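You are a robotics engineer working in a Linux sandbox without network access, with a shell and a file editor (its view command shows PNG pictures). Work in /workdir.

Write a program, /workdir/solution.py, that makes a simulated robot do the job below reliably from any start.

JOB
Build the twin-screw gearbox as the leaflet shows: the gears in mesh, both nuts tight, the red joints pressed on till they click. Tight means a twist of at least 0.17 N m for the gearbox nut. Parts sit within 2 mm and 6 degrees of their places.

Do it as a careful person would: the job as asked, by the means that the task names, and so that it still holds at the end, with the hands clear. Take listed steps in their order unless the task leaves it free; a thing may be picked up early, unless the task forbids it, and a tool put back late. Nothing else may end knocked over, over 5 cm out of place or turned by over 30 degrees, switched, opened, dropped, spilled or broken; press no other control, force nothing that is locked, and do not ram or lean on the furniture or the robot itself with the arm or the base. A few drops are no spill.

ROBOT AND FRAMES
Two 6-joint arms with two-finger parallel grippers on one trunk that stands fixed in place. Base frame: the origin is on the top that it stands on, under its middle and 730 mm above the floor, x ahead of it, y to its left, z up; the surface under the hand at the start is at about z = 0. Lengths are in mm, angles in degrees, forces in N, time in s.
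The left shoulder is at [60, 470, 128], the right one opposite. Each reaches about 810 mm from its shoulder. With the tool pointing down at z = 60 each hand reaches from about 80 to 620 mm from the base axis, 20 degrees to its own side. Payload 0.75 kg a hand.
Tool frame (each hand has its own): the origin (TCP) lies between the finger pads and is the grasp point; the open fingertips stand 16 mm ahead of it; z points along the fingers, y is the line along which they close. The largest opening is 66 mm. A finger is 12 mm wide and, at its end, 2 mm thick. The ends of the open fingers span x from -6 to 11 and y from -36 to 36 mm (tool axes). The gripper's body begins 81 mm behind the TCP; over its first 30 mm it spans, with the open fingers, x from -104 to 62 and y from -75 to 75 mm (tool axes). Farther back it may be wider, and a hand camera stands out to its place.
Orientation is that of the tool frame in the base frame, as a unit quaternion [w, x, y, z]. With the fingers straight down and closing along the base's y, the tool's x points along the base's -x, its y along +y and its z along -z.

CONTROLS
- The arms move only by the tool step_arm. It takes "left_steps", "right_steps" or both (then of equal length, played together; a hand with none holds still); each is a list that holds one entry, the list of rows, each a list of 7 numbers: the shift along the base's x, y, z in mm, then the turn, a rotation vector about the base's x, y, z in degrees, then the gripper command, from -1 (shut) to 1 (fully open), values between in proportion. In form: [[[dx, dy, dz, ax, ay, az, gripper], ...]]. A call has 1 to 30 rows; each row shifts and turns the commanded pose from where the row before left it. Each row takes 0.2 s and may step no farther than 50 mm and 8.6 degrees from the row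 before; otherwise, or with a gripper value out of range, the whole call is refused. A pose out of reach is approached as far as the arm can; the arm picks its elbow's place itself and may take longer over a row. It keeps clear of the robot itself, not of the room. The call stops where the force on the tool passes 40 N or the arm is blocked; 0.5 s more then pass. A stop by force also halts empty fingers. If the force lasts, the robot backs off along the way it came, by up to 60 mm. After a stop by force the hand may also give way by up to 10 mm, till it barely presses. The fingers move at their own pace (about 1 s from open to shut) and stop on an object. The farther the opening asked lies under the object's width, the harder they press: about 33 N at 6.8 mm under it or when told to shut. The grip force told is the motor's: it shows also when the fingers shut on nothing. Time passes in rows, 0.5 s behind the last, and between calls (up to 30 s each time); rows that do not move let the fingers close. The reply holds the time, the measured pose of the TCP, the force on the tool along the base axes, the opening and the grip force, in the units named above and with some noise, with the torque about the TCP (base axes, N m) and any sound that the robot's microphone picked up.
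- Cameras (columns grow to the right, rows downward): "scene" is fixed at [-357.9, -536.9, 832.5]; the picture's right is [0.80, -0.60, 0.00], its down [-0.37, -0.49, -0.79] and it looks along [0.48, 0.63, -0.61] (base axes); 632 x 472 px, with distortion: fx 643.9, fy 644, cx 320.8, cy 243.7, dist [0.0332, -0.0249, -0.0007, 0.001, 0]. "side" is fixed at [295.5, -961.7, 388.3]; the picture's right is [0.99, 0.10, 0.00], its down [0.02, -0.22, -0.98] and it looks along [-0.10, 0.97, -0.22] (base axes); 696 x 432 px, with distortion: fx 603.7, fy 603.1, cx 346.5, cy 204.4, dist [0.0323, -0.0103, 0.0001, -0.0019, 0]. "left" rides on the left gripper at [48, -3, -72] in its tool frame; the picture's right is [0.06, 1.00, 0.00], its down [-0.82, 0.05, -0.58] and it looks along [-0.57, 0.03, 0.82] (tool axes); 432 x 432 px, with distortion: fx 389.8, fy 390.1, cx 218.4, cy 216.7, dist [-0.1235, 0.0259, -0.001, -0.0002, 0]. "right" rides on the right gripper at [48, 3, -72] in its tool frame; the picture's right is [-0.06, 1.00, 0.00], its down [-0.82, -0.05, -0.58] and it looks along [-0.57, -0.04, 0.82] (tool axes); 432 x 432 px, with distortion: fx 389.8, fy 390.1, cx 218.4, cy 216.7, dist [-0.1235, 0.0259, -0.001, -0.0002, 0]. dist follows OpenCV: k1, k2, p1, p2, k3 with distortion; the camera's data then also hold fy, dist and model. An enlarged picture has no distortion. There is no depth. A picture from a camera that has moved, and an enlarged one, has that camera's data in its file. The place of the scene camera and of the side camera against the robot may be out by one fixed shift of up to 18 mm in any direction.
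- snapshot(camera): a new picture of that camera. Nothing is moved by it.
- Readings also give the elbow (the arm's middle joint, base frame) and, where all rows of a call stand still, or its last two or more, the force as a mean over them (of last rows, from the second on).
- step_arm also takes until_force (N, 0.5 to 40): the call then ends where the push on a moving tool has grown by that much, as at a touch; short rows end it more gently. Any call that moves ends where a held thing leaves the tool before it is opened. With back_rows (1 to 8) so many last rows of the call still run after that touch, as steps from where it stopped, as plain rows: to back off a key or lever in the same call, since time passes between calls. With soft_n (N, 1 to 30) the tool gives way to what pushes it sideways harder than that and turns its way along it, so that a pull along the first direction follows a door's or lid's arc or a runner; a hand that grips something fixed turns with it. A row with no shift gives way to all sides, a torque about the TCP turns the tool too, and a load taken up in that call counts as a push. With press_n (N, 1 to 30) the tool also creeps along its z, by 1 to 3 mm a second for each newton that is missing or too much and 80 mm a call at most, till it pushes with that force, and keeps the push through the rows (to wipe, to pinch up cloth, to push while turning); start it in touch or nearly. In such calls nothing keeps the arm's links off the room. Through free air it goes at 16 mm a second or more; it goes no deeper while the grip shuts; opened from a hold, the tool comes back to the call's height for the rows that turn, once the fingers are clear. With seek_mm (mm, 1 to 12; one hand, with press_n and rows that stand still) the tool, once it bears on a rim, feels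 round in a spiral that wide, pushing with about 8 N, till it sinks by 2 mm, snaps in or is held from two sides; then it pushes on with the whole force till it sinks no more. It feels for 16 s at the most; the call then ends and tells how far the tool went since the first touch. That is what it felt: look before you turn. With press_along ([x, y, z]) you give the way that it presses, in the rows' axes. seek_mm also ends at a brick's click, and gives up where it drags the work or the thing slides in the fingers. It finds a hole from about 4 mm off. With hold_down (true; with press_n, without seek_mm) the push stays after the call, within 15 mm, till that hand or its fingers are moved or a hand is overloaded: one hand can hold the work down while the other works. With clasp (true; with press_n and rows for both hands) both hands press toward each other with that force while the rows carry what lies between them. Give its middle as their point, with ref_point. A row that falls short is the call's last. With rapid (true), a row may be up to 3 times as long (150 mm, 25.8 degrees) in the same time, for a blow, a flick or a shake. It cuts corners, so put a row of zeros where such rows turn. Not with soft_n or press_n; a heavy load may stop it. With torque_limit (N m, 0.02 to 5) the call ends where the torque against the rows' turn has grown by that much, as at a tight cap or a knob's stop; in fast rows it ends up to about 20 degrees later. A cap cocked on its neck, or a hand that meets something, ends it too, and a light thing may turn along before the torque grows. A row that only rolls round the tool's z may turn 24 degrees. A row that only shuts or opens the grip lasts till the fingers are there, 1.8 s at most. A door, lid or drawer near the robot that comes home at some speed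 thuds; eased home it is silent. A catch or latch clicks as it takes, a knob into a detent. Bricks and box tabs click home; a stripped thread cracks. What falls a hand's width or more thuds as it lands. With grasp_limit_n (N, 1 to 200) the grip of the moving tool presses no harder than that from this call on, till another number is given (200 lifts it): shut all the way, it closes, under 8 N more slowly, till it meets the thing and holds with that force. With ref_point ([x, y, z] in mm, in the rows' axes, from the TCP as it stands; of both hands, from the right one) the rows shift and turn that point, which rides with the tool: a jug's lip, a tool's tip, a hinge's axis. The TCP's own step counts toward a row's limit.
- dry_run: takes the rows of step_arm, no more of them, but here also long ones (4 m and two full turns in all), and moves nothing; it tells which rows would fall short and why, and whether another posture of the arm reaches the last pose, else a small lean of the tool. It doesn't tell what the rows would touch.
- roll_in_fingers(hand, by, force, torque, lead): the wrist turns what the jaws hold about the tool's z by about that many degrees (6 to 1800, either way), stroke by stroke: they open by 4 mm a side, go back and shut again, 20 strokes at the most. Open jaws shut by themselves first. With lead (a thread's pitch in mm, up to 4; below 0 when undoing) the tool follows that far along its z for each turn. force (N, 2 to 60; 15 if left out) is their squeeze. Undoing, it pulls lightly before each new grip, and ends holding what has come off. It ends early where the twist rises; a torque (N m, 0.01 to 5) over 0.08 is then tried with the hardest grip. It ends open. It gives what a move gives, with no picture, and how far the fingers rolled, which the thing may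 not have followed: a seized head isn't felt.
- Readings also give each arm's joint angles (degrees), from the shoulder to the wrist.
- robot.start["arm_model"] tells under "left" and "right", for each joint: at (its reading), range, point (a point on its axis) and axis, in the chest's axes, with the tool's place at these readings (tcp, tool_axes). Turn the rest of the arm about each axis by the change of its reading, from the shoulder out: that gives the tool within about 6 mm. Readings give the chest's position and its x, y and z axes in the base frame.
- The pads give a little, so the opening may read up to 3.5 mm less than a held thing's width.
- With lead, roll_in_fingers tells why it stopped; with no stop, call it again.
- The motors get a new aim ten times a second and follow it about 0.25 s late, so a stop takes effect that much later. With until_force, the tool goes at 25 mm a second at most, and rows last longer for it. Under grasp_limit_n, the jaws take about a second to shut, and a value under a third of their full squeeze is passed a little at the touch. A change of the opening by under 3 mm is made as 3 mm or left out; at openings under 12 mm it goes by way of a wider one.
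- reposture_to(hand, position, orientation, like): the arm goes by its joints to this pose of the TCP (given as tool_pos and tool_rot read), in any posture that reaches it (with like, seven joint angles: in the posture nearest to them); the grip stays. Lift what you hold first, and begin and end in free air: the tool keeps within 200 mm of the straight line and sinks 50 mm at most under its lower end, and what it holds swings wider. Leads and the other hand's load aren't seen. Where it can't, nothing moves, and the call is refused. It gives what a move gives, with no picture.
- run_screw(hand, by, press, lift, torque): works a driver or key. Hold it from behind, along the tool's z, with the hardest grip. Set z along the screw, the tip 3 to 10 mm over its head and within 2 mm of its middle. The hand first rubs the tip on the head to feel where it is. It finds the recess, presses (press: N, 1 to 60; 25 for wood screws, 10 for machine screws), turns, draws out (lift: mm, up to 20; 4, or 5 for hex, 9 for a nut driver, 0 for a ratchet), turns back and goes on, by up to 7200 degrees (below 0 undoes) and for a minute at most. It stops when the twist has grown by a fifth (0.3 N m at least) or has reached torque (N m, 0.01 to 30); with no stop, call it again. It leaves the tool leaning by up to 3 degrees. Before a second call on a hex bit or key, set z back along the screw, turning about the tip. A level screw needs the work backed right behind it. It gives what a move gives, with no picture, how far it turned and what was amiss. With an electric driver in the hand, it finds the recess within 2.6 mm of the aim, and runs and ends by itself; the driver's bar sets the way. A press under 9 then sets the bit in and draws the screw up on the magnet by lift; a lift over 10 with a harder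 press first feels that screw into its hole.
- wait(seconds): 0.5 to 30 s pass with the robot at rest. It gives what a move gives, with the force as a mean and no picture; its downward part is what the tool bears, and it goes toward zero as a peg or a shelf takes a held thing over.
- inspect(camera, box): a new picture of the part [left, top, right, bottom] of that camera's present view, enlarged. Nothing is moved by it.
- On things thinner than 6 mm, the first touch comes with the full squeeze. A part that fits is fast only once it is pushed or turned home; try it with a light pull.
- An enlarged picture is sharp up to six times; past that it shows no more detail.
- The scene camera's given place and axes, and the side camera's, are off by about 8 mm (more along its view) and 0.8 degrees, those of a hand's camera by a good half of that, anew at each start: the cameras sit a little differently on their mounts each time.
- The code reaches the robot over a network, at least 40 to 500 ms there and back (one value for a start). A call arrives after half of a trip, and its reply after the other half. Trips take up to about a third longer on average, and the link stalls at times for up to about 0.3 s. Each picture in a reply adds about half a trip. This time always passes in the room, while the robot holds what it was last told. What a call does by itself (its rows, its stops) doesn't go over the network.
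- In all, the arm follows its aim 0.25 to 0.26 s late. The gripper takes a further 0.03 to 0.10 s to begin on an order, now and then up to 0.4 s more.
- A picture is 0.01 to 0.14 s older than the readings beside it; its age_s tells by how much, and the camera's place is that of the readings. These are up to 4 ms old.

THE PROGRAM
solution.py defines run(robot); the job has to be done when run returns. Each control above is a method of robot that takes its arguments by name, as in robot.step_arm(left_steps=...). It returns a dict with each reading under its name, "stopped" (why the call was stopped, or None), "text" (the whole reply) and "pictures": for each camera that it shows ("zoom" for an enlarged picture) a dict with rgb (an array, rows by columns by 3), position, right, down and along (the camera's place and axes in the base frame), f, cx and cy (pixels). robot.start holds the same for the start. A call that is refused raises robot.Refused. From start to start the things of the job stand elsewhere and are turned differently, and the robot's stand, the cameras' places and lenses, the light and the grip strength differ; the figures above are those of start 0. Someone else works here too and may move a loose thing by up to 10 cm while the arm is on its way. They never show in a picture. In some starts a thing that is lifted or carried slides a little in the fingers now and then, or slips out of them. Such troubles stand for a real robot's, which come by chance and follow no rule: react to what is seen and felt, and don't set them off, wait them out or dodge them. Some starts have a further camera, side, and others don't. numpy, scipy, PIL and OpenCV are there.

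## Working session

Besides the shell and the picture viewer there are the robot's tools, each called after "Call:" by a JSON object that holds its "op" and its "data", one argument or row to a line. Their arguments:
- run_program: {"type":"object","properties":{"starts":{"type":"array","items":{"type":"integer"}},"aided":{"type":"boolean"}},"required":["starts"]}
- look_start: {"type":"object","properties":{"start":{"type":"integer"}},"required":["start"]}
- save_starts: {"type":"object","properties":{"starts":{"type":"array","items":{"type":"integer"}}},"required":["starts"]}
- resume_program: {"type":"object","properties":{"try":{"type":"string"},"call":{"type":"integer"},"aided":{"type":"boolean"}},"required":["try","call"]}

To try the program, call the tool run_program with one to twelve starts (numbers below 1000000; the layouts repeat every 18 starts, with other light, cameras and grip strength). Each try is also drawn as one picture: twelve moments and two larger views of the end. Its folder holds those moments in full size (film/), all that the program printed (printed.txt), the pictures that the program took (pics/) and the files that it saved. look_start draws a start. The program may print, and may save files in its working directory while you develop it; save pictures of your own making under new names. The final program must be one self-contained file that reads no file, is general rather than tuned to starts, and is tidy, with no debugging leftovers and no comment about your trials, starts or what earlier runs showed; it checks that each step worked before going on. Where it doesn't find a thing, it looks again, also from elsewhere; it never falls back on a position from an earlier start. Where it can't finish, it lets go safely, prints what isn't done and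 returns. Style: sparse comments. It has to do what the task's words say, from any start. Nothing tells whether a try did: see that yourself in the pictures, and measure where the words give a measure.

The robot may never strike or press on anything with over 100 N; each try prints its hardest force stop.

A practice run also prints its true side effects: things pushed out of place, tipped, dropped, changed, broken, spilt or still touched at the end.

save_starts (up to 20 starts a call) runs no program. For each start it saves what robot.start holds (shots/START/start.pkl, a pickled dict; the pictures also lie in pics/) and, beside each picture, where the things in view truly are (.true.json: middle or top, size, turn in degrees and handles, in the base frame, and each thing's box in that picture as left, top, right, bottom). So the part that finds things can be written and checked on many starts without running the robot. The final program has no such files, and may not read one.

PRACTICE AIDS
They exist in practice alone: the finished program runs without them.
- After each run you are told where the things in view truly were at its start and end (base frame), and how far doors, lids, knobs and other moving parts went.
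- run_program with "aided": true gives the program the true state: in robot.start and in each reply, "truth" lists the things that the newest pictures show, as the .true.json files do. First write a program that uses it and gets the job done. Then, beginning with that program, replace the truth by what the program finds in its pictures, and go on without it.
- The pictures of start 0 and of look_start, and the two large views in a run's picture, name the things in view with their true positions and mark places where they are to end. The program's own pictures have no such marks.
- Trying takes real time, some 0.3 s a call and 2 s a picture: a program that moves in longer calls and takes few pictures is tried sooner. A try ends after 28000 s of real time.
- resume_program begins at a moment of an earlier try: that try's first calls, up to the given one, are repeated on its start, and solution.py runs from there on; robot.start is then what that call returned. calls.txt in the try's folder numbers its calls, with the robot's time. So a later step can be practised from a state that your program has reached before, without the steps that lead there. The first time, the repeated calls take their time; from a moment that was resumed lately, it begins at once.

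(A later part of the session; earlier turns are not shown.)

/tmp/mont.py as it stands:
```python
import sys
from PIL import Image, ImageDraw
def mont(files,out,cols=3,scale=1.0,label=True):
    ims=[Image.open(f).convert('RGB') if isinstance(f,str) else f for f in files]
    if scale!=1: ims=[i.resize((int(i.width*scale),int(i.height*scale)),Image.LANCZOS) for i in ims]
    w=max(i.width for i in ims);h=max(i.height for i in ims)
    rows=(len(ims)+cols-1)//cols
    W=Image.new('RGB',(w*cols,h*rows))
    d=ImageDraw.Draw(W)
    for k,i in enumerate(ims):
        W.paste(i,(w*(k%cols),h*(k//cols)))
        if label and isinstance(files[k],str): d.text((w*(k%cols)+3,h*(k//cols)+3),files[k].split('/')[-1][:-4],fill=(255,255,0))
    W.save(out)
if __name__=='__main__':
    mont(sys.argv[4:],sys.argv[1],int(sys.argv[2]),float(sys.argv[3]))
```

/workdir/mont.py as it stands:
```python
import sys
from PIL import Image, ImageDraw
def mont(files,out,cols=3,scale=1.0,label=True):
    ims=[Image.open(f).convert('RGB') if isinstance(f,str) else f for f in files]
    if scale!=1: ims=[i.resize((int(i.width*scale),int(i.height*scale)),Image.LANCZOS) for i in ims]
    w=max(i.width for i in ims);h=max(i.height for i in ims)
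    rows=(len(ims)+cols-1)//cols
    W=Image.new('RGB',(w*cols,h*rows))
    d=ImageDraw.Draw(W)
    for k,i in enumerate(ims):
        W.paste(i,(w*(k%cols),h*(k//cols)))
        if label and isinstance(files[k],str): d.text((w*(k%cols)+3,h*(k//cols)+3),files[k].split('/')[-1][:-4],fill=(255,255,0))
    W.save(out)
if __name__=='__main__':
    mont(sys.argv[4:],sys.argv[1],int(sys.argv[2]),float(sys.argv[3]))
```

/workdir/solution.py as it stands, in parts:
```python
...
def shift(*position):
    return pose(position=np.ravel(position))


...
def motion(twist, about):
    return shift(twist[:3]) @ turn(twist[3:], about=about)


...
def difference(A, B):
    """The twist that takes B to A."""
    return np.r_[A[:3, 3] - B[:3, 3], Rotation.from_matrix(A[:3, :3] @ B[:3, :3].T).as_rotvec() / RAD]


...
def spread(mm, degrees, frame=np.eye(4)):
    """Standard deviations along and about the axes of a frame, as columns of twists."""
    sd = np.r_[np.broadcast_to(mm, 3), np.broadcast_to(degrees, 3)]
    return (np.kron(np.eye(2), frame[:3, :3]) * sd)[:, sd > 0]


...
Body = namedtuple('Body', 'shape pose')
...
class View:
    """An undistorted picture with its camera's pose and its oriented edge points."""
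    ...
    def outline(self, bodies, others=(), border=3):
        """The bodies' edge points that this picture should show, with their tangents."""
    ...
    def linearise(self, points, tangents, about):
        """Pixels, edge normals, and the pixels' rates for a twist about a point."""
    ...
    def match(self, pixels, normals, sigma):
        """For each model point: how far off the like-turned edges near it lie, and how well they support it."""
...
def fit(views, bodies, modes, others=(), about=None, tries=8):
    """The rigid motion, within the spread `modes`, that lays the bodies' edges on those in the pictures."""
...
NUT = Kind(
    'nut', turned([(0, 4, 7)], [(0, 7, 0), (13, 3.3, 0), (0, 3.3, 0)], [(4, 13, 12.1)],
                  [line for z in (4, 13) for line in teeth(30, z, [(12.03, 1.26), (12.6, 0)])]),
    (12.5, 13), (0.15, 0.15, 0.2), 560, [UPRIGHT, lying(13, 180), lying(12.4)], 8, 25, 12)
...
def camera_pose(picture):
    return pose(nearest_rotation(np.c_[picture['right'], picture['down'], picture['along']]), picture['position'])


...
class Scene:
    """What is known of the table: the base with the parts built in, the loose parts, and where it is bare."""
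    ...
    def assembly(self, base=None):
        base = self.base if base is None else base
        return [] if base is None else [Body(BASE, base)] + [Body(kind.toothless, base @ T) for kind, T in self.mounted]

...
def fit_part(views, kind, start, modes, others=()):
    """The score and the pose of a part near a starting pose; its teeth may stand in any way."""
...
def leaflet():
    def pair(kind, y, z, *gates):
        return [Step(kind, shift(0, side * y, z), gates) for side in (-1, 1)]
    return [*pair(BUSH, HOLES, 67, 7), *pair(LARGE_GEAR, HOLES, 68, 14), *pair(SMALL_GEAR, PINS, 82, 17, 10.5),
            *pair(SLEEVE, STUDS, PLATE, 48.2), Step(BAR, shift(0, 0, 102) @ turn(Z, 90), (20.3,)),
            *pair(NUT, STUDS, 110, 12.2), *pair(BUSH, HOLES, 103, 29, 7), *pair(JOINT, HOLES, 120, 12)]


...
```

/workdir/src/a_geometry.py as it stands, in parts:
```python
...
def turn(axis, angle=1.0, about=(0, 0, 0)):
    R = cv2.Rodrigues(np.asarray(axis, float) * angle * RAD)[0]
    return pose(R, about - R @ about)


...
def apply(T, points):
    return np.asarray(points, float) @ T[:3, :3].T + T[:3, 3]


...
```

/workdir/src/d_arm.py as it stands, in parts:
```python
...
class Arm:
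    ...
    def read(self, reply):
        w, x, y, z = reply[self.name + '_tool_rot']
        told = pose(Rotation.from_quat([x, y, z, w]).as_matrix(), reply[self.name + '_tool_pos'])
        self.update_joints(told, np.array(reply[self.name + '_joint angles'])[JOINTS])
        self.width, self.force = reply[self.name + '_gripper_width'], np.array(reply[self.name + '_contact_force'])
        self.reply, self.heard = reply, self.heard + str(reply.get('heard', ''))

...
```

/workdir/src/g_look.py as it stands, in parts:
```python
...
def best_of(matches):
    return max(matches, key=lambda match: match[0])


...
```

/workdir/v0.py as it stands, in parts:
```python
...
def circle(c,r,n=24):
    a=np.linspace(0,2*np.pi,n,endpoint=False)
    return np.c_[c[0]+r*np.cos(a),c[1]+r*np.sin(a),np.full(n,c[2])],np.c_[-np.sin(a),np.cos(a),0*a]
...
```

View /tmp/m.png

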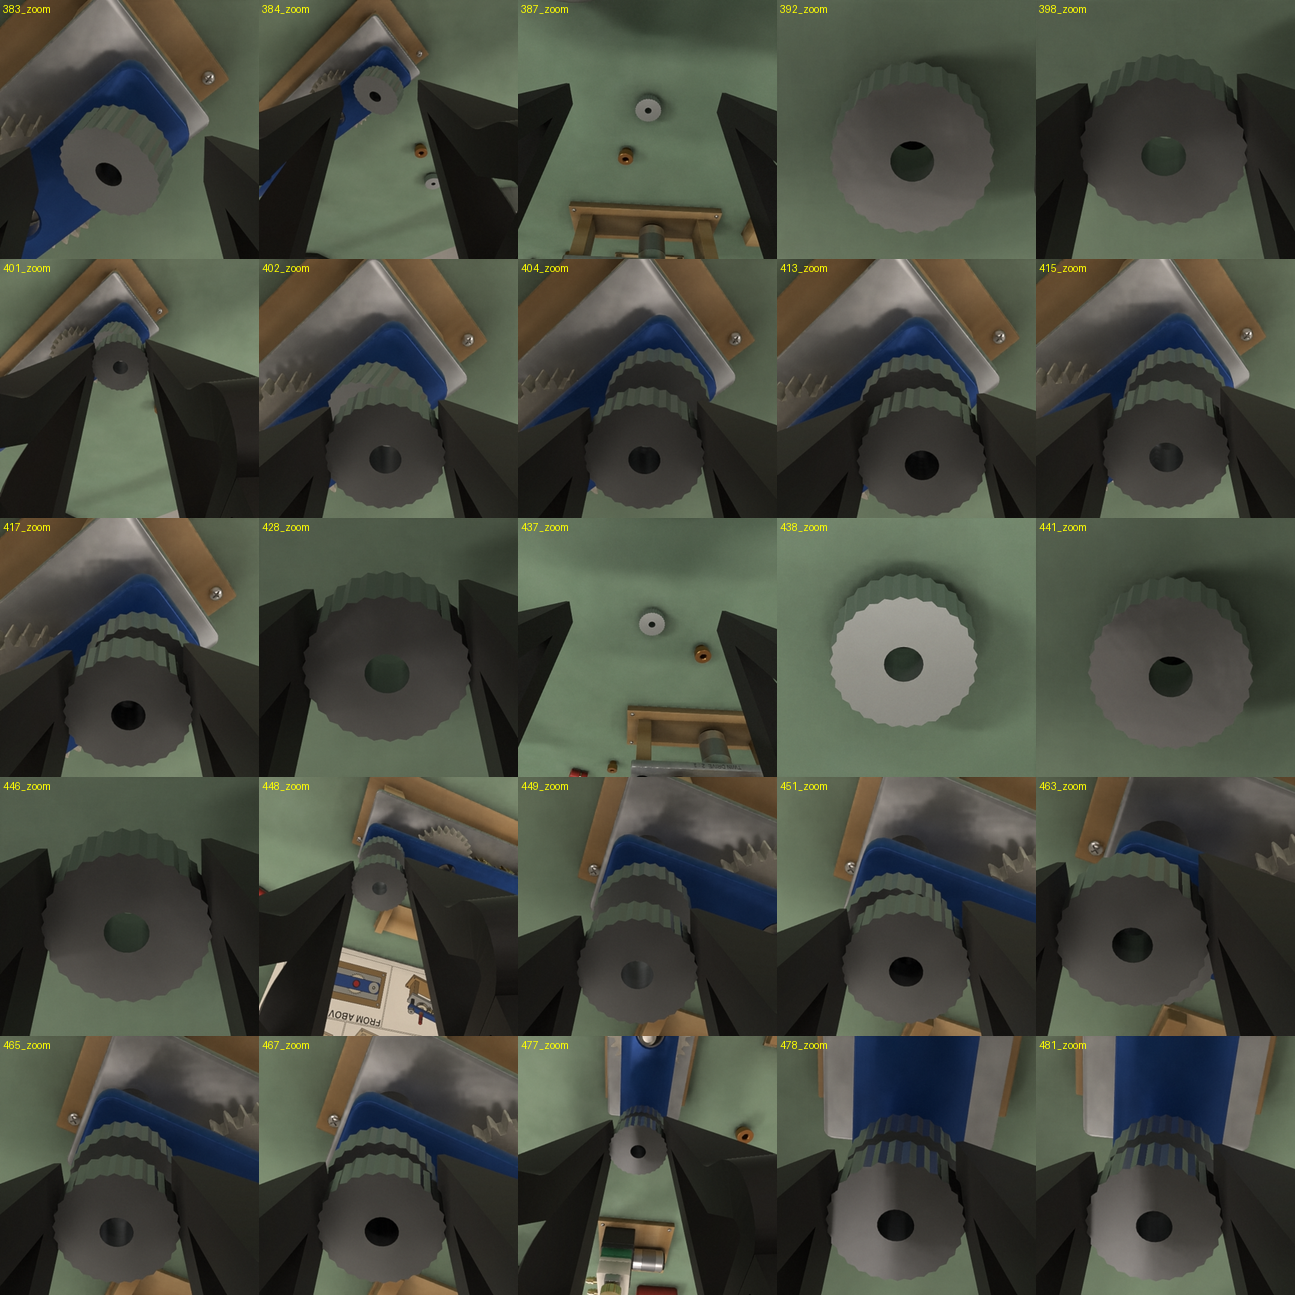

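```bash
cd /workdir && cat runs/034_start79/pics/383_zoom.json; echo; sed -n 340,403p solution.py; cat /tmp/t_v.py; cat mk.sh; cat exp3.py; cat dbg.py | head -60
```

```text
{"position": [381.9, -52.4, 224.2], "right": [-0.5895, -0.8073, 0.0301], "down": [-0.6458, 0.4934, 0.5827], "along": [-0.4853, 0.324, -0.8121], "f": 810.7, "cx": 236.5, "cy": 414.2, "age_s": 0.032}
    free = np.eye(k) - gain @ mean
    _, warps, ways = np.linalg.svd(((rate @ modes - mean) @ free).reshape(-1, k) / np.sqrt(len(rate)), full_matrices=False)
    blur = float(np.clip(np.round(norm(warps) * 0.4), 2, 5))
    starts = [np.zeros(k)]
    for n, share in enumerate([0, *np.linspace(-2.8, 2.8, tries if warps[0] > 1 else 0)]):
        a = free @ ways.T @ np.r_[share, random.normal(size=k - 1) * 0.7 * (n > 0)]
        shifted, normals, _ = lead.linearise(*carry(motion(modes @ a, about), *sample), about)
        starts += [a + gain @ offset for offset in lead.best_shifts(shifted, normals, covariance, blur, 1 if n else 3)]
    schedule = [blur] * 3 + [s for s in (4.0, 3.0, 3.0, 2.0, 2.0) if s < blur] + [1.4, 1.4, 1.0, 1.0]
    a = max((descend(a, samples, schedule) for a in starts), key=lambda f: f[1].sum() - f[0] @ f[0])[0]
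    for sigmas in ([1.4, 1.0, 1.0], [0.7] * 3):
        a, support, H = descend(a, outlines(a), sigmas)
    return Fit(motion(modes @ a, about), float(support.mean()) if len(support) else 0.0, len(support), H)


# ---------------------------------------------------------------- the shapes of things

TIP, PAD, HALF_TIP = 16.0, 4.0, 5.05    # the fingertips' z, their middle's x and half their width in the tool frame
PLATE, HOLES, PINS, STUDS = 74.0, 42.0, 10.5, 84.0


def finger_section(side, back):
    return [(x, side * y, TIP - back) for x in (PAD + HALF_TIP + 0.204 * back, PAD - HALF_TIP - 0.32 * back)
            for y in (0.078 * back, 1.5 + 0.42 * back)]


def finger_shape(side):
    tip, root = finger_section(side, 0), finger_section(side, 70)
    return Shape(lines=[(tip[0], tip[2]), (tip[0], tip[1]), *zip(tip[:3], root)], blocks=[tip + root])


def rectangle(x, y, z, corner):
    return [((s * x, corner - y, z), (s * x, y - corner, z)) for s in (-1, 1)] + \
           [((corner - x, s * y, z), (x - corner, s * y, z)) for s in (-1, 1)]


def base_shape():
    rings, rods = [], []
    blocks = [box_corners((-26, -98, PLATE - 6), (26, 98, PLATE)), box_corners((-40, -108, 0), (40, 108, 8))]
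    for s in (-1, 1):
        rings += [(0, s * HOLES, PLATE, 6.5, 0), (0, s * PINS, 81.4, 5.5, 0), (0, s * PINS, 99, 2.2, 0),
                  (0, s * STUDS, 122.2, 1.9, 0), (0, s * STUDS, PLATE, 2.8, 0)]
        rods += [(0, s * PINS, PLATE, 81.4, 5.5), (0, s * PINS, 81.4, 98.3, 2.85), (0, s * STUDS, PLATE, 121.4, 2.8)]
        blocks.append(box_corners((-22, s * 78, 8), (22, s * 95, PLATE - 6)))
    return Shape(rectangle(26, 98, PLATE, 4) + rectangle(40, 108, 8, 4), rings, rods, [(0, 0, 20, PLATE - 6, 16)], blocks)


def teeth(count, z, flank):
    """The outline of a gear's face; a flank is a list of (radius, half thickness) from root to tip."""
    tooth = [(r, -t, z) for r, t in flank] + [(r, t, z) for r, t in flank[::-1]]
    lines = [line for line in itertools.pairwise(tooth) if norm(np.subtract(*line)) > 0.1]
    return [apply(turn(Z, 360 * k / count), line) for k in range(count) for line in lines]


def turned(rods, rings, drums=(), lines=()):
    """A round part from its rods and drums (z0, z1, radius) and its rings (z, radius, depth under the face)."""
    return Shape(lines, *([(0, 0, *item) for item in items] for items in (rings, rods, drums)))


def bar_shape():
    holes = [(s * x, 0, 8, r, 0) for s in (-1, 1) for x, r in ((HOLES, 6.25), (STUDS, 3.6))]
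    lines = rectangle(97, 13, 7.8, 5) + rectangle(97, 13, 0.2, 5)
    return Shape(lines, holes, blocks=[box_corners((-97, -13, 0.2), (97, 13, 7.8))])

import sys; sys.path.insert(0,'/workdir')
from logs import *
ims=[]
for a in sys.argv[1:]:
    run,calls=a.split(':');L=Log(run)
    for c in map(int,calls.split(',')):
        fs=[f for f in L.fits if L.call(f)==c]
        ims.append(L.draw(max(fs,key=lambda f:f['score']*(f['count']>40))))
sheet(ims,4,scale=.8)
#!/bin/sh
cat src/*.py "$@" > solution.py
python3 -c "import ast;ast.parse(open('solution.py').read())"


_run = run
def experiment(robot):
    if 'BLOB' not in globals(): return _run(robot)
    B,k0=restore(robot,BLOB)
    for k,step in list(enumerate(leaflet()))[int(k0):]:
        checkpoint(B,k)
        B.persist(B.build,step)
    B.persist(B.finish)

# ======== development wrapper
import pickle, sys, time, traceback, os, io, base64, zlib
np.set_printoptions(precision=2, suppress=True, linewidth=200)
FITS, MOVES, TEXTS, _fit, _send = [], [], [], fit, Arm.send
def _who(n=2):
    f = sys._getframe(n); out = []
    while f and len(out) < 3 and f.f_code.co_name != 'run':
        if f.f_code.co_name[0] != '<': out.append(f.f_code.co_name)
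        f = f.f_back
    return '<'.join(out)
def _names():
    return {id(BASE): 'base', **{id(k.toothless): k.name + '-' for k in KINDS}, **{id(k.shape): k.name for k in KINDS}, **{id(s): 'finger' for s in FINGERS.values()}}
PICS = {}
def fit(views, bodies, modes, others=(), about=None, tries=8):
    r = _fit(views, bodies, modes, others, about, tries)
    N = _names(); pack = lambda bs, M=np.eye(4): [(N.get(id(s), '?'), M @ T) for s, T in bs]
    for v in views:
        if not hasattr(v, 'n'):
            v.n = len(PICS); PICS[v.n] = dict(jpg=cv2.imencode('.png', v.rgb)[1], f=v.f, c=v.centre, camera=v.camera, fingers=[T for _, T in v.fingers], call=CALLS[0])
    FITS.append(dict(who=_who(), views=[v.n for v in views], bodies=pack(bodies, r.motion), start=pack(bodies), others=pack(others), score=r.score, count=r.count, modes=modes, about=about))
    return r
def _dsend(self, commands, stride=36, **o):
    q0, c0 = self.q, self.command
    r = _send(self, commands, stride, **o)
    MOVES.append(dict(arm=self.name, who=_who(), q0=q0, c0=c0, commands=commands, q=self.q, stopped=r, force=self.force, o=o, call=CALLS[0], bearing=self.bearing(self.q)))
    return r
Arm.send = _dsend
CALLS = [0]
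class Counting:
    def __init__(self, robot): self._r = robot; self.start = robot.start; self.Refused = robot.Refused; self.clock = 0
    def __getattr__(self, n):
        def call(**k):
            CALLS[0] += 1
            r = getattr(self._r, n)(**k); self.clock = r.get("clock", self.clock)
            TEXTS.append((CALLS[0], n, {a: b for a, b in k.items() if 'steps' not in a}, r['text']))
            extra = {a: r[a] for a in r if 'sound' in a or 'heard' in a}
            if extra or r.get('stopped'): say('   !', n, r.get('stopped'), extra)
            return r
        return call
SAY = open('say.txt', 'w')
def say(*a): print('[%d]' % CALLS[0], *[round(float(x), 2) if isinstance(x, (float, np.floating)) else x for x in a], flush=True, file=SAY)
class _P(pickle.Pickler):
    def persistent_id(s, o):
        if isinstance(o, Kind): return 'K' + o.name
        if isinstance(o, Counting): return 'robot'
        if isinstance(o, type) and o.__name__ in globals() and globals()[o.__name__] is o: return 'C' + o.__name__
    def reducer_override(s, o):
        if type(o).__name__ in ('Builder', 'Arm', 'Scene', 'Part', 'Linkage'): return object.__new__, (type(o),), o.__dict__
        return NotImplemented
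K = [0]
def checkpoint(B, k, step=None):
    if k == 'fin':
        if step.kind not in STOPS: return
        k = K[0] + .5
    else: K[0] = k
    B.scene.gaps = {}
    f = io.BytesIO()
    for a in B.arms: a.reply = None; a.lens = {**a.lens, 'rgb': np.zeros_like(a.lens['rgb'])}
    _P(f).dump((B, k, CALLS[0])); open('ck_%04.1f_%d.pkl' % (k, CALLS[0]), 'wb').write(zlib.compress(f.getvalue()))
```

```bash
cd /workdir && cat > /tmp/t_79.py <<'E'
import sys, json; sys.path.insert(0,'/workdir')
from solution import *
from PIL import Image
def load(run,n):
    p=json.load(open(f'runs/{run}/pics/{n:03d}_zoom.json')); p['rgb']=np.array(Image.open(f'runs/{run}/pics/{n:03d}_zoom.png').convert('RGB'))
    return View(p,camera_pose(p))
def draw(v,bodies,others=()):
    im=cv2.resize(v.rgb,None,fx=1.5,fy=1.5)
    for p in v.points: im[int(p[1]*1.5),int(p[0]*1.5)]=(255,255,0)
    pts,tg=v.outline(bodies,others); px,nr,_=v.linearise(pts,tg,np.zeros(3)); w=v.match(px,nr,.7)[1]
    for p,k in zip(px,w): cv2.circle(im,(int(p[0]*1.5),int(p[1]*1.5)),1,(int(255*(1-k)),int(255*k),0),-1)
    return im
if __name__=='__main__':
    sc=Scene(); sc.mounted=[(s.kind,s.seat) for s in leaflet()[:9]]
    ims=[]
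    for ns in ((379,),(383,384)):
        vs=[load('034_start79',n) for n in ns]
        seat=leaflet()[9].seat
        base=shift(340,60,0)
        place=(base@seat)[:3,3]
        for sd in ((8,2.5),(2,1)):
            r=fit(vs,sc.assembly(base),spread(*sd),[Body(NUT.shape,base@shift(0,0,6)@seat)],place,24); base=r.motion@base
        print(ns,'base',r.score,r.count)
        for h in (6.1,0,10.1,12.2):
            modes = spread((0.4, 0.4, 2), (1, 1, 0.5)) if h < 8 else spread((1, 1, 3), (4, 4, 0.5))
            s,T=fit_part(vs[:1],NUT,base@shift(0,0,h)@seat,modes,sc.assembly(base)); print(h,round(s,2),difference(T,base@seat).round(1))
            if h==6.1: ims.append(draw(vs[0],[Body(NUT.shape,T)],sc.assembly(base)))
    Image.fromarray(np.hstack(ims)).save('/tmp/m.png')
E
python3 /tmp/t_79.py
```

```text
(379,) base 0.6110276772035826 487
6.1 0.21 [-0.   0.6  6.5 -0.8  0.   4.6]
0 0.21 [-0.   0.8  6.1 -0.5  0.2  4.6]
10.1 0.22 [-0.6 -0.1  7.6 -2.2  2.1  4.6]
12.2 0.22 [-0.4 -0.7  8.6 -3.4  0.9  4.7]
(383, 384) base 0.4684796818213767 712
6.1 0.12 [ 0.4  0.5  7.2 -0.5  0.1 -5.9]
0 0.12 [ 0.4  0.9  6.3 -0.4  0.2 -4.4]
10.1 0.21 [ 0.1  2.2  8.5 -4.6  6.7 -1.2]
12.2 0.21 [ 0.1  2.1  8.6 -4.6  6.8 -1.2]
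```

View /tmp/m.png

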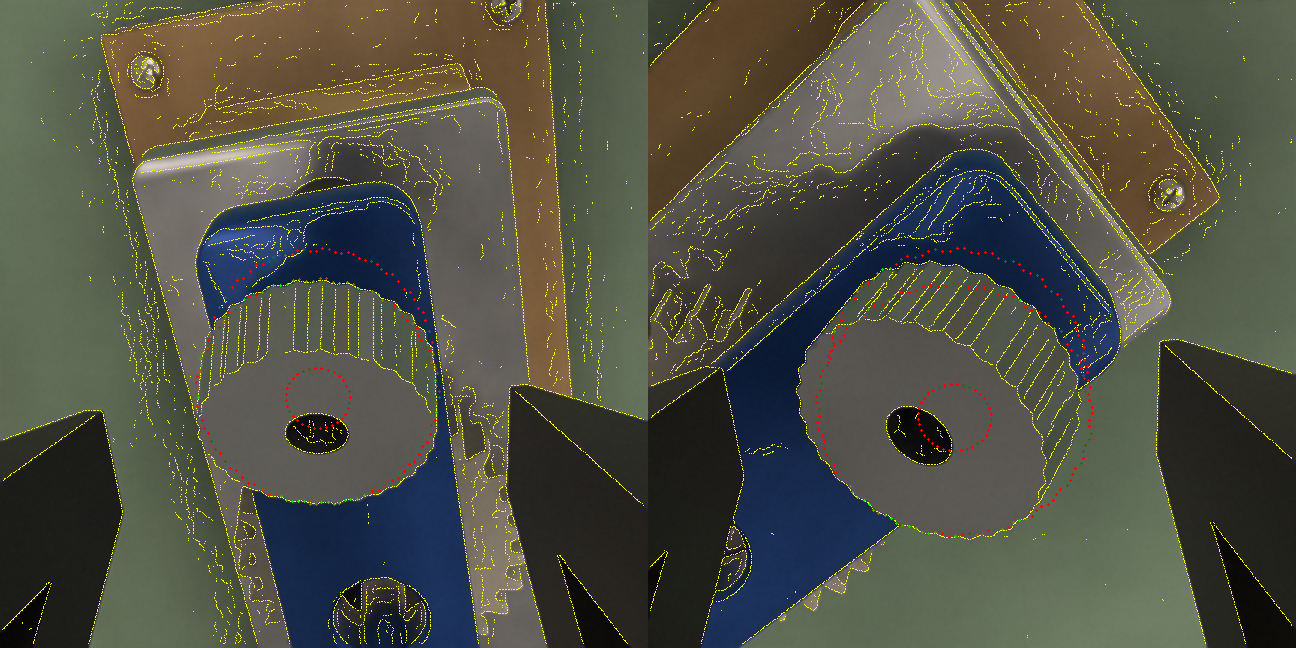

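```bash
cd /workdir && P=runs/034_start79/pics; python3 mont.py /tmp/m.png 4 0.72 $(for n in 359 364 366 367 369 375 379 383; do echo $P/${n}_zoom.png; done); sed -n 330,358p runs/034_start79/calls.txt | tr '\n' ';'
cat >> /tmp/t_79.py <<'E'
    for n in (367,369,375,379,383):
        v=load('034_start79',n); base=shift(340,60,0)
        for sd in ((8,2.5),(2,1)):
            r=fit([v],sc.assembly(base),spread(*sd),[Body(NUT.shape,base@shift(0,0,10)@seat)],place,24); base=r.motion@base
        best=(0,None)
        for h in (8,16,24):
          for tx,ty in ((0,0),(18,0),(-18,0),(0,18),(0,-18)):
            best=best_of([best,fit_part([v],NUT,base@shift(0,0,h)@seat@turn((tx,ty,0),about=NUT.middle),spread((1.5,1.5,3),(8,8,.5)),sc.assembly(base))])
        print(n,round(r.score,2),round(best[0],2),difference(best[1],base@seat).round(1), (apply(best[1],NUT.middle)-apply(base@seat,NUT.middle)).round(1))
E
cp /tmp/m.png /tmp/m2.png; python3 /tmp/t_79.py | tail -5
```

```text
330 646.3 s step_arm;331 647.4 s step_arm;332 649.4 s step_arm;333 649.6 s inspect;334 652.2 s step_arm;335 654.4 s step_arm;336 657.7 s step_arm;337 658.0 s inspect;338 658.3 s inspect;339 664.4 s step_arm;340 669.4 s step_arm;341 669.6 s inspect;342 670.1 s inspect;343 675.9 s step_arm;344 682.3 s step_arm;345 682.5 s inspect;346 684.5 s step_arm;347 686.2 s step_arm;348 687.7 s step_arm;349 688.9 s step_arm;350 690.8 s step_arm;351 691.1 s inspect;352 698.3 s step_arm;353 700.4 s step_arm;354 700.7 s inspect;355 701.1 s inspect;356 703.1 s step_arm;357 703.3 s inspect;358 705.2 s step_arm;367 0.37 0.81 [ 1.4  1.3 29.3 -2.1  0.1 -0.5] [ 1.4  1.5 29.3]
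369 0.51 0.84 [-0.8  3.6 17.3 -2.4 -0.7  0.1] [-0.9  3.9 17.3]
375 0.51 0.78 [  0.1  -1.4   8.3 -27.3   3.3   3.7] [0.4 1.6 7.5]
379 0.62 0.81 [ -0.   -1.2   8.4 -25.6   3.9   4.8] [0.3 1.6 7.7]
383 0.61 0.83 [  0.4  -1.3   8.6 -26.3   1.7  -7.3] [0.7 1.5 7.9]
```

View /tmp/m2.png

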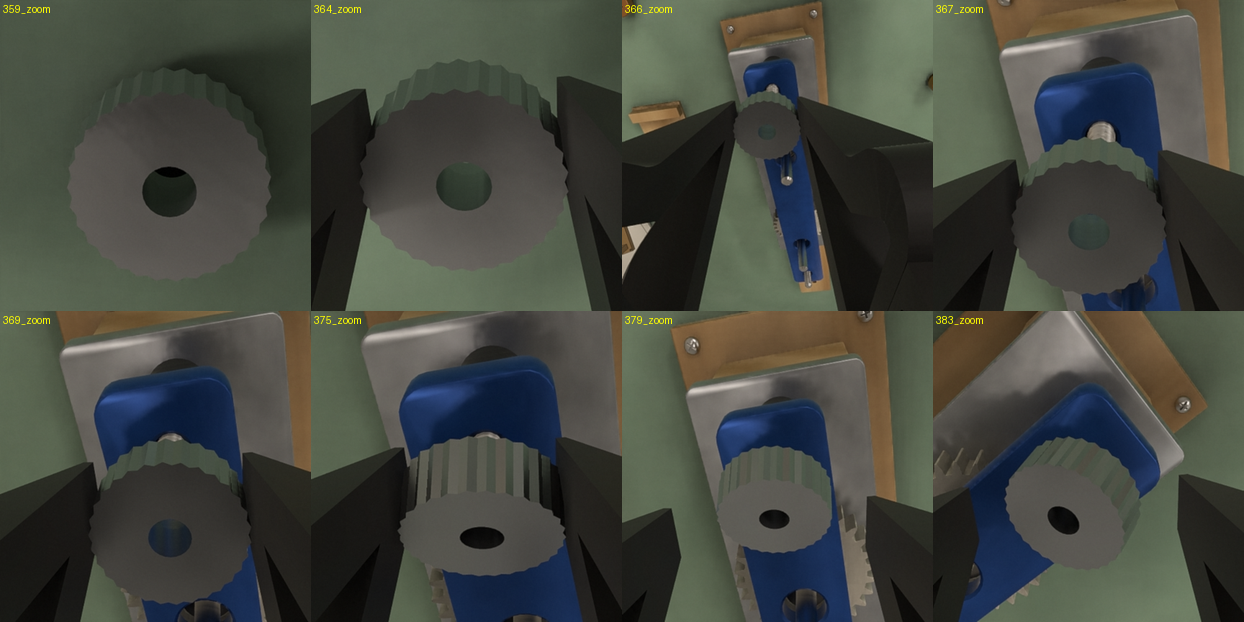

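```bash
cd /workdir && grep -n "say(\|checkpoint" src/i_build.py | cut -c1-200; ls runs/030_start40 | head -30 | tr '\n' ' '; sed -n 60,100p dbg.py; cat ck.sh ed.py; grep -n -A12 "def run(self)" src/i_build.py | head -30
```

```text
68:        say('  base', seen.score, seen.count, difference(seen.motion @ self.base @ self.seat, self.base @ self.seat))
84:                say('  measured', height, found[0], difference(found[1], self.part_at(0)))
111:        say('  hold', difference(part.hold, self.hold))
132:                say('  teeth', kind.name, score, difference(seen, self.base @ T))
144:        say('  line', self.error - (0, 0, self.gates[0], 0, 0, 0))
152:                say('  gate', gate, self.error, arm.force)
155:                say('  more', gate, self.error, arm.force)
158:                say('  seek', self.error, arm.force)
164:            say('  seat', self.error, arm.force, arm.width)
168:                say('  seat', force, self.error, arm.force, arm.width)
171:            say('  seek2', self.error, arm.force)
197:            say('  seen', self.error)
224:        say('  grip', self.error - (0, 0, height, 0, 0, 0), arm.width, arm.reply[arm.name + '_finger_force'])
251:            say('  preload', self.error, arm.force)
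257:            say('  rolled', height, arm.roll, self.error[:3], arm.force, self.twist(), arm.width)
269:        say('  cinch', limit, stood, self.arm.roll + STROKE, self.twist(), self.error[:3], self.arm.force, self.arm.width)
310:            say('  press', force, self.error, arm.force)
362:        say(part.kind.name, part.place, part.pose[:3, 2], plan[0].arm.name, 'direct' if plan[1] else 'MOVE', least, plan[0].cost, 'lean', wrap(heading(plan[0].hold[[2, 0], 2]) - 180), plan[0].post
392:                say(' insert', best.cost, best.posture)
402:        checkpoint(self, 'fin', step)
443:                say('FAILED', failure)
462:            checkpoint(builder, 15 - len(steps))
calls.txt ck_00.0_50.pkl ck_01.0_74.pkl ck_02.0_98.pkl ck_03.0_131.pkl ck_04.0_157.pkl ck_05.0_186.pkl ck_06.0_216.pkl ck_07.0_249.pkl ck_08.0_276.pkl ck_09.0_302.pkl ck_09.5_329.pkl ck_10.0_437.pkl ck_10.5_463.pkl ck_11.0_571.pkl ck_12.0_603.pkl ck_13.0_650.pkl ck_13.5_681.pkl ck_14.0_693.pkl ck_14.5_738.pkl film film.png log.pkl pics printed.txt say.txt solution.py     _P(f).dump((B, k, CALLS[0])); open('ck_%04.1f_%d.pkl' % (k, CALLS[0]), 'wb').write(zlib.compress(f.getvalue()))
def restore(robot, blob):
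    class U(pickle.Unpickler):
        def persistent_load(s, p): return robot if p == 'robot' else globals()[p[1:]] if p[0] == 'C' else {k.name: k for k in KINDS}[p[1:]]
    B, k, CALLS[0] = U(io.BytesIO(zlib.decompress(base64.b64decode(blob)))).load()
    B.mishaps = []
    if len(B.unseen) != len(SEARCH):
        B.unseen = np.ones(len(SEARCH)); B.outlooks = [(a, q, B.covered(a, q) * c.max()) for a, q, c in B.outlooks]
    for a in B.arms: a.sense = np.sign(a.linkage.axes[5] @ a.linkage.tool[:3, 2])
    return B, k
_main = experiment if 'experiment' in globals() else run
EXTRA = {}
def run(robot):
    robot = Counting(robot)
    try: _main(robot)
    except BaseException: traceback.print_exc(limit=-2, file=sys.stdout)
    pickle.dump(dict(fits=FITS, moves=MOVES, pics=PICS, texts=TEXTS, **EXTRA), open('log.pkl', 'wb'))
    print('calls', CALLS[0], 'clock', robot.clock, 'cpu %.0f' % time.process_time())
#!/bin/sh
# ck.sh RUN NAME : append a checkpoint to solution.py
f=$(ls runs/$1/ck_$2.pkl | head -1); echo $f
echo "BLOB='$(base64 -w0 $f)'" >> solution.py; wc -c solution.py
def rep(f,a,b,n=1):
    s=open(f).read();assert s.count(a)>=1,(f,a);assert n==0 or s.count(a)==n,(f,a,s.count(a));open(f,'w').write(s.replace(a,b))
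def between(f,a,b,new):
    s=open(f).read();i=s.index(a);j=s.index(b,i) if b else len(s);open(f,'w').write(s[:i]+new+s[j:])
188:    def run(self):
189-        if not self.arm.load and self.settled():
190-            return self.seat
191-        if self.kind is BAR and not self.sighted:
192-            self.peek()
193-        for _ in range(3):
194-            self.line_up()
195-            through = self.lower()
196-            self.sight()
197-            say('  seen', self.error)
198-            if through and self.error[2] < self.lodged:
199-                self.builder.let_go(self.arm)
200-                if self.settled():
--
282:    def run(self):
283-        height = self.height(self.measure(THREAD, 3, 0))
284-        height = THREAD if height > THREAD - 1.5 else height - 0.5
285-        for _ in range(14):
286-            height, resists = self.run_down(height)
287-            tight = resists and self.tighten(height)
288-            if tight:
289-                break
290-        self.arm.move_to(shift(0, 0, 24) @ self.arm.tool)
291-        if self.height(self.measure(0, 3, THREAD)) > 1.8 or not tight:
292-            raise Failed('the nut is not tight')
293-
294-
--
301:    def run(self):
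302-        arm = self.arm
```

```bash
cd /workdir && sed -n 60,85p runs/030_start40/say.txt | cut -c1-170; cat logs.py | head -50
```

```text
[142]  hold [-1.18  0.37 -1.12 -0.38 -0.11  0.14] 4.6
[142]  insert 0.07 [ 54.82  22.    74.23  -3.41  83.04 -42.6 ]
[145]   hold [-0.16 -0.16  0.31  0.24 -0.25 -7.7 ]
[145]   base 0.75 352 [ 0.19  0.47  0.35  0.07 -0.13 -0.  ]
[145]   teeth large gear 0.56 [-0.14  0.09 -0.06 -0.   -0.    0.05]
[147]   hold [-0.02 -0.02  0.01  0.03 -0.01  0.09]
[147]   base 0.79 161 [ 0.09 -0.    0.16  0.01  0.   -0.01]
[147]   teeth large gear 0.0 [0. 0. 0. 0. 0. 0.]
[150]   line [ 0.75  0.59  4.05 -0.1  -0.18  0.19]
[151]   gate 14 [ 0.75 -2.46 10.51 -0.73 -0.12  0.18] [ 0.7 -0.7  3.3]
[152]   seat [ 0.01 -0.26  0.66 -0.29  0.07  0.25] [-0.1  0.3  4. ] 4.6
[153]   hold [ 1.68 -0.45 -0.03  0.53  2.   -1.21]
[153]   base 0.83 176 [-0.35  0.2  -0.11  0.01 -0.06 -0.02]
[153]   teeth large gear 0.0 [0. 0. 0. 0. 0. 0.]
[153]   seen [0.46 1.33 1.05 1.72 0.26 1.54]
[157]   base 0.79 315 [-0.29  1.51 -0.26  0.02  0.02  0.06]
[157]   measured 0 0.72 [ 0.28 -0.24  0.28 -0.04 -0.01  1.36]
[161] small gear [178.52 164.95   0.  ] [-0.01 -0.    1.  ] left direct 1.25 0.0 lean 0.0 [  69.74    5.72  121.5    -3.61   51.7  -104.14]
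[163]  pick 0.63 [-0.28  0.02  0.39  0.04  0.59 -0.14]
[165]  at [ 0.13 -0.11 -0.1  -0.12  0.09 -0.18]
[168]  hold [-0.34  0.11 -0.24 -0.2   0.9  -0.31] 22.1
[168]  insert 1.41 [ 58.33  31.48  63.03  -4.31  85.02 134.56]
[172]   hold [ 0.14 -0.04 -0.49  0.23 -1.22  0.07]
[172]   base 0.64 815 [ 0.26  0.8   0.39 -0.08 -0.05 -0.1 ]
[172]   teeth large gear 0.75 [-0.05 -0.03  0.14 -0.    0.    0.11]
[172]   teeth large gear 0.63 [ 0.28 -0.55 -0.38 -0.    0.    0.02]
from dev import *
SH={'base':BASE,**{k.name+'-':k.toothless for k in KINDS},**{k.name:k.shape for k in KINDS}}
class Log:
    def __init__(s,run):
        s.d=pickle.load(open(glob.glob(f'/workdir/runs/{run}/log.pkl')[0],'rb'));s.fits=s.d['fits'];s.moves=s.d['moves'];s.c={}
    def view(s,n):
        if n not in s.c:
            p=s.d['pics'][n];s.c[n]=View(dict(rgb=cv2.imdecode(p['jpg'],1),f=p['f'],cx=p['c'][0],cy=p['c'][1]),p['camera'],[Body(f,T) for f,T in zip(FINGERS.values(),p['fingers'])]);s.c[n].n=n
        return s.c[n]
    def bodies(s,bs): return [Body(SH[n],T) for n,T in bs if n in SH]
    def call(s,f): return s.d['pics'][f['views'][0]]['call']
    def draw(s,f,scale=1,k=0,im=None,col=(255,0,255)):
        return overlay(s.view(f['views'][k]),s.bodies(f['bodies']),s.bodies(f['others']),scale,'' if im else '%d %s %s %.2f n%d'%(s.d['pics'][f['views'][k]]['call'],f['who'][:22],f['bodies'][0][0],f['score'],f['count']),col,im)
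    def best(s,test=lambda f:True):
        b={}
        for f in s.fits:
            key=(tuple(f['views']),f['bodies'][0][0])
            if test(f) and (key not in b or f['score']>b[key]['score']): b[key]=f
        return list(b.values())
    def calls(s,lo,hi,scale=1):
        ims={}
        for f in s.best():
            for k,n in enumerate(f['views']):
                if lo<=s.d['pics'][n]['call']<=hi:
                    ims[n]=s.draw(f,scale,k,ims.get(n),(0,255,255) if n in ims else (255,0,255))
        return [ims[n] for n in sorted(ims)]
def sheet(ims,cols=4,out='/tmp/m.png',scale=1):
    ims=[np.array(i) for i in ims];h=max(i.shape[0] for i in ims);w=max(i.shape[1] for i in ims)
    ims=[np.pad(i,((0,h-i.shape[0]),(0,w-i.shape[1]),(0,0))) for i in ims]
    cols=min(cols,len(ims))
    while len(ims)%cols: ims.append(ims[0]*0)
    M=Image.fromarray(np.vstack([np.hstack(ims[i:i+cols]) for i in range(0,len(ims),cols)]))
    (M if scale==1 else M.resize((int(M.width*scale),int(M.height*scale)),Image.LANCZOS)).save(out)
if __name__=='__main__':
    a=sys.argv;sheet(Log(a[1]).calls(int(a[2]),int(a[3])),int(a[4]) if len(a)>4 else 4,scale=float(a[5]) if len(a)>5 else 1)
```

```bash
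cd /workdir && cat > /tmp/t_seen.py <<'E'
import re,glob,numpy as np,collections
D=collections.defaultdict(list); M=collections.defaultdict(list)
for f in sorted(glob.glob('runs/02[6-9]_*/say.txt')+glob.glob('runs/03*/say.txt')):
    kind=None; L=open(f).read().split('\n')
    for i,l in enumerate(L):
        m=re.match(r'\[\d+\] (bush|large gear|small gear|sleeve|bar|nut|joint) \[',l)
        if m: kind=m[1]
        m=re.match(r'\[(\d+)\]   seen \[(.*)\]',l)
        if m:
            e=np.array(m[2].split(),float); D[kind].append((np.hypot(*e[3:5]),e[2],f[5:-8],m[1]))
        m=re.match(r'\[(\d+)\]   measured (\S+) (\S+) \[(.*)\]',l)
        if m and not 'measured' in L[i+1]:
            e=np.array(m[4].split(),float); M[kind].append((float(m[3]),round(np.hypot(*e[3:5]),1),e[2],f[5:-8],m[1]))
for k,v in D.items():
    t=np.array([x[0] for x in v]); print(k,len(v),np.percentile(t,[50,90,99]).round(1),[(round(a,1),float(b),c,d) for a,b,c,d in sorted(v)[::-1][:4]])
print()
for k,v in M.items():
    t=np.array([x[0] for x in v]); print(k,len(v),'score',np.percentile(t,[1,10,50]).round(2),'tilt',np.percentile([x[1] for x in v],[50,90,99,100]).round(1),[(a,c2,d) for a,b,c,c2,d in sorted(v)[:3]])
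E
python3 /tmp/t_seen.py | sed 's/np.float64//g'
```

```text
bar 38 [0.3 0.6 0.7] [((0.7), -0.39, '030_start41', '297'), ((0.6), 0.07, '028_start18', '262'), ((0.6), -0.45, '029_start22', '297'), ((0.6), -0.3, '030_start26', '290')]
nut 75 [0.4 0.7 0.9] [((0.9), 6.16, '030_start43', '333'), ((0.9), 5.99, '030_start48', '494'), ((0.8), 6.41, '030_start26', '316'), ((0.8), 5.3, '029_start29', '324')]
bush 156 [0.4 0.9 5.9] [((14.2), 4.74, '030_start26', '630'), ((6.7), 29.37, '030_start26', '666'), ((5.2), 2.31, '032_start62', '592'), ((2.7), 1.89, '028_start30', '648')]
large gear 77 [0.2 0.8 2. ] [((2.8), 0.62, '032_start62', '148'), ((1.7), 1.05, '030_start40', '153'), ((1.4), 0.25, '028_start24', '119'), ((1.3), 0.61, '030_start44', '119')]
small gear 75 [0.5 1.  2.9] [((4.4), 0.1, '032_start62', '202'), ((2.4), -0.47, '028_start20', '168'), ((1.3), -0.39, '028_start21', '165'), ((1.3), -0.17, '028_start30', '225')]
sleeve 74 [0.5 2.7 3.2] [((3.2), -0.76, '030_start48', '256'), ((3.2), -1.1, '028_start27', '263'), ((3.1), -0.85, '032_start62', '254'), ((3.0), -0.72, '029_start40', '259')]
joint 75 [0.6 3.2 9.3] [((9.6), 6.75, '032_start53', '733'), ((9.2), 7.8, '029_start36', '658'), ((5.4), 6.16, '030_start26', '836'), ((4.4), 6.08, '028_start18', '660')]

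bar 38 score [0.8  0.81 0.86] tilt [0.2 0.3 0.5 0.5] [(0.8, '030_start40', '302'), (0.8, '030_start42', '287'), (0.8, '028_start18', '266')]
nut 231 score [0.67 0.73 0.82] tilt [0.4 0.6 1.  1.1] [(0.66, '028_start33', '442'), (0.66, '029_start31', '320'), (0.66, '029_start31', '317')]
bush 154 score [0.67 0.72 0.79] tilt [0.3 0.6 0.9 1.5] [(0.23, '032_start62', '596'), (0.67, '029_start37', '94'), (0.67, '028_start33', '98')]
large gear 77 score [0.61 0.66 0.72] tilt [0.1 0.2 0.5 0.7] [(0.56, '029_start31', '153'), (0.62, '029_start31', '128'), (0.62, '028_start33', '124')]
small gear 75 score [0.46 0.49 0.55] tilt [0.8 1.7 2.4 2.5] [(0.45, '028_start33', '212'), (0.46, '028_start33', '183'), (0.46, '030_start42', '208')]
sleeve 74 score [0.09 0.61 0.7 ] tilt [0.3 0.8 6.4 8.2] [(0.09, '029_start36', '235'), (0.09, '028_start20', '219'), (0.11, '029_start34', '220')]
joint 223 score [0.5  0.6  0.69] tilt [0.9 2.  4.2 7. ] [(0.39, '032_start53', '737'), (0.5, '029_start31', '752'), (0.5, '029_start31', '745')]
```

```bash
cd /workdir && sh_() { grep -n -E "^\[($2)\]" runs/$1/say.txt | cut -d: -f2- | cut -c1-130; echo; }; sh_ 032_start62 "58[89]|59[0-9]|60[0-2]"; sh_ 032_start53 "73[0-9]|74[0-3]"; sh_ 029_start36 "23[0-9]|24[01]"; sh_ 030_start26 "62[6-9]|63[0-5]"
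```

```text
[588]   gate 29 [-0.86 -0.94 22.49 -0.01 -0.01 -0.06] [ 5.8 15.7  2.1]
[589]   gate 7 [-0.36 -0.03  7.02  0.56 -0.25 -0.11] [ 5.1 13.1  3.6]
[590]   more 7 [-0.45 -1.61  6.91  0.4  -0.25 -0.11] [ 0.   1.9 10. ]
[591]    ! step_arm stopped in row 2 (right hand): it sank and bears again, or is held from two sides; the commanded pose is now t
[591]   seek [ 1.66 -2.37 -0.56  0.56 -0.42 -0.1 ] [0.  1.7 1.8]
[592]   hold [-3.8  -0.04 -1.86  0.15 -4.54 -0.01]
[592]   base 0.49 308 [-0.98 -0.6  -0.09 -0.    0.17 -0.01]
[592]   seen [-0.06  4.52  2.31  5.17 -0.83 -0.  ]
[596]   base 0.7 488 [ 0.22 -0.52 -0.11 -0.07 -0.12  0.01]
[596]   measured 0 0.16 [ 0.3   0.11  0.81 -0.16  0.07  0.  ]
[596]   measured 4 0.21 [-0.24  0.73  8.02  1.38 -0.16 -0.  ]
[596]   measured 29 0.14 [ 1.8  -1.57 22.1  -1.91 -6.96 -0.  ]
[596]   measured 7 0.23 [ 0.59  0.22  6.65 -1.26 -0.87  0.  ]
[596] FAILED the bush does not show at its place

[730]    ! step_arm stopped in row 2 (right hand): it sank and bears again, or is held from two sides; the commanded pose is now t
[730]   seek [-0.35  5.18  6.32  1.38  0.37 -0.32] [1.  0.3 2.9]
[731]   seat [-0.07 -0.19  6.47  0.36  0.02 -0.28] [ -8.1 -10.6   0.4] 13.5
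[732]   seat 4 [-0.68 -0.54  6.32  0.2   0.08 -0.06] [-5.8 -6.6  4.5] 13.5
[733]   hold [-2.6  -0.46 -3.48  0.62 -9.64  0.86]
[733]   base 0.49 121 [0.47 0.12 0.3  0.02 0.14 0.02]
[733]   seen [-0.13 -4.18  6.75 -9.5  -1.61 -0.43]
[737]   base 0.56 487 [-0.1  -0.1  -0.66  0.03  0.31  0.02]
[737]   measured 5.0 0.27 [-0.81 -0.11  3.36  1.89 -2.31 -0.  ]
[737]   measured 0 0.2 [-0.73  0.08  2.14  0.93 -2.22  0.  ]
[737]   measured 9.0 0.38 [-1.64 -1.    6.15  2.41 -0.41 -0.  ]
[737]   measured 12 0.39 [-1.64 -1.04  6.47  2.52 -0.33 -0.  ]
[737] FAILED the joint does not show at its place

[230]   seat [ 0.6  -0.25  0.32  0.17  0.07  0.27] [ 1.4 -3.6 12. ] 13.9
[231]   hold [-0.75 -0.13  1.47  0.64  0.69 -0.  ]
[231]   base 0.75 212 [0.2  0.26 0.25 0.   0.04 0.09]
[231]   seen [ 1.09  0.5  -1.24 -0.69  0.11  0.17]
[235]   base 0.75 219 [-0.16 -0.37 -0.16  0.02  0.   -0.04]
[235]   measured 0 0.55 [-0.16  0.3  -0.37 -0.6   0.79 -0.  ]
[235]   measured 4 0.57 [ 0.17  0.62 -0.21  0.14  0.05  0.  ]
[235]   measured 48.2 0.09 [ 0.02  0.28 48.07 -0.72 -0.25  0.  ]
[241] sleeve [352.55 309.11   0.  ] [-0.   -0.01  1.  ] left direct 0.0 0.0 lean 0.0 [ 28.17   3.84 119.48  -3.29  61.08 102.52]

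[626]   seat 4 [-0.02  0.06  4.48  0.35 -0.19 -0.03] [-3.5 -8.9  7.8] 15.7
[627]   seat 9 [ 0.04  0.02  4.46  0.18 -0.03 -0.03] [ 0.1 -0.9 17.5] 15.7
[629]    ! step_arm stopped in row 1 (right hand): the force on the tool changed by as much as was asked; the commanded pose now l
[629]   touch stopped in row 1 (right hand): the force on the tool changed by as much as was asked; the commanded pose now lies on
[629]   seek2 [-3.52 -7.48  4.49 -1.26  0.67 -1.06] [-1.9 -2.   0.7]
[630]   hold [ 8.03 -1.03 -0.87  3.95 12.5  -1.22]
[630]   base 0.31 288 [-2.09  0.15 -2.54 -0.07 -0.15  0.04]
[630]   seen [ -3.22 -16.12   4.74 -13.74  -3.6   -0.14]
[633] FAILED the bush does not show in the fingers
[635]  put down at [370.  50.   0.] [0. 0. 1.] 3.91
```

```bash
cd /workdir && python3 /tmp/t_v.py 032_start62:596 032_start53:737 029_start36:235 028_start20:219 && python3 -c "
from PIL import Image
i=Image.open('/tmp/m.png'); print(i.size)"
```

```text
(1382, 345)
```

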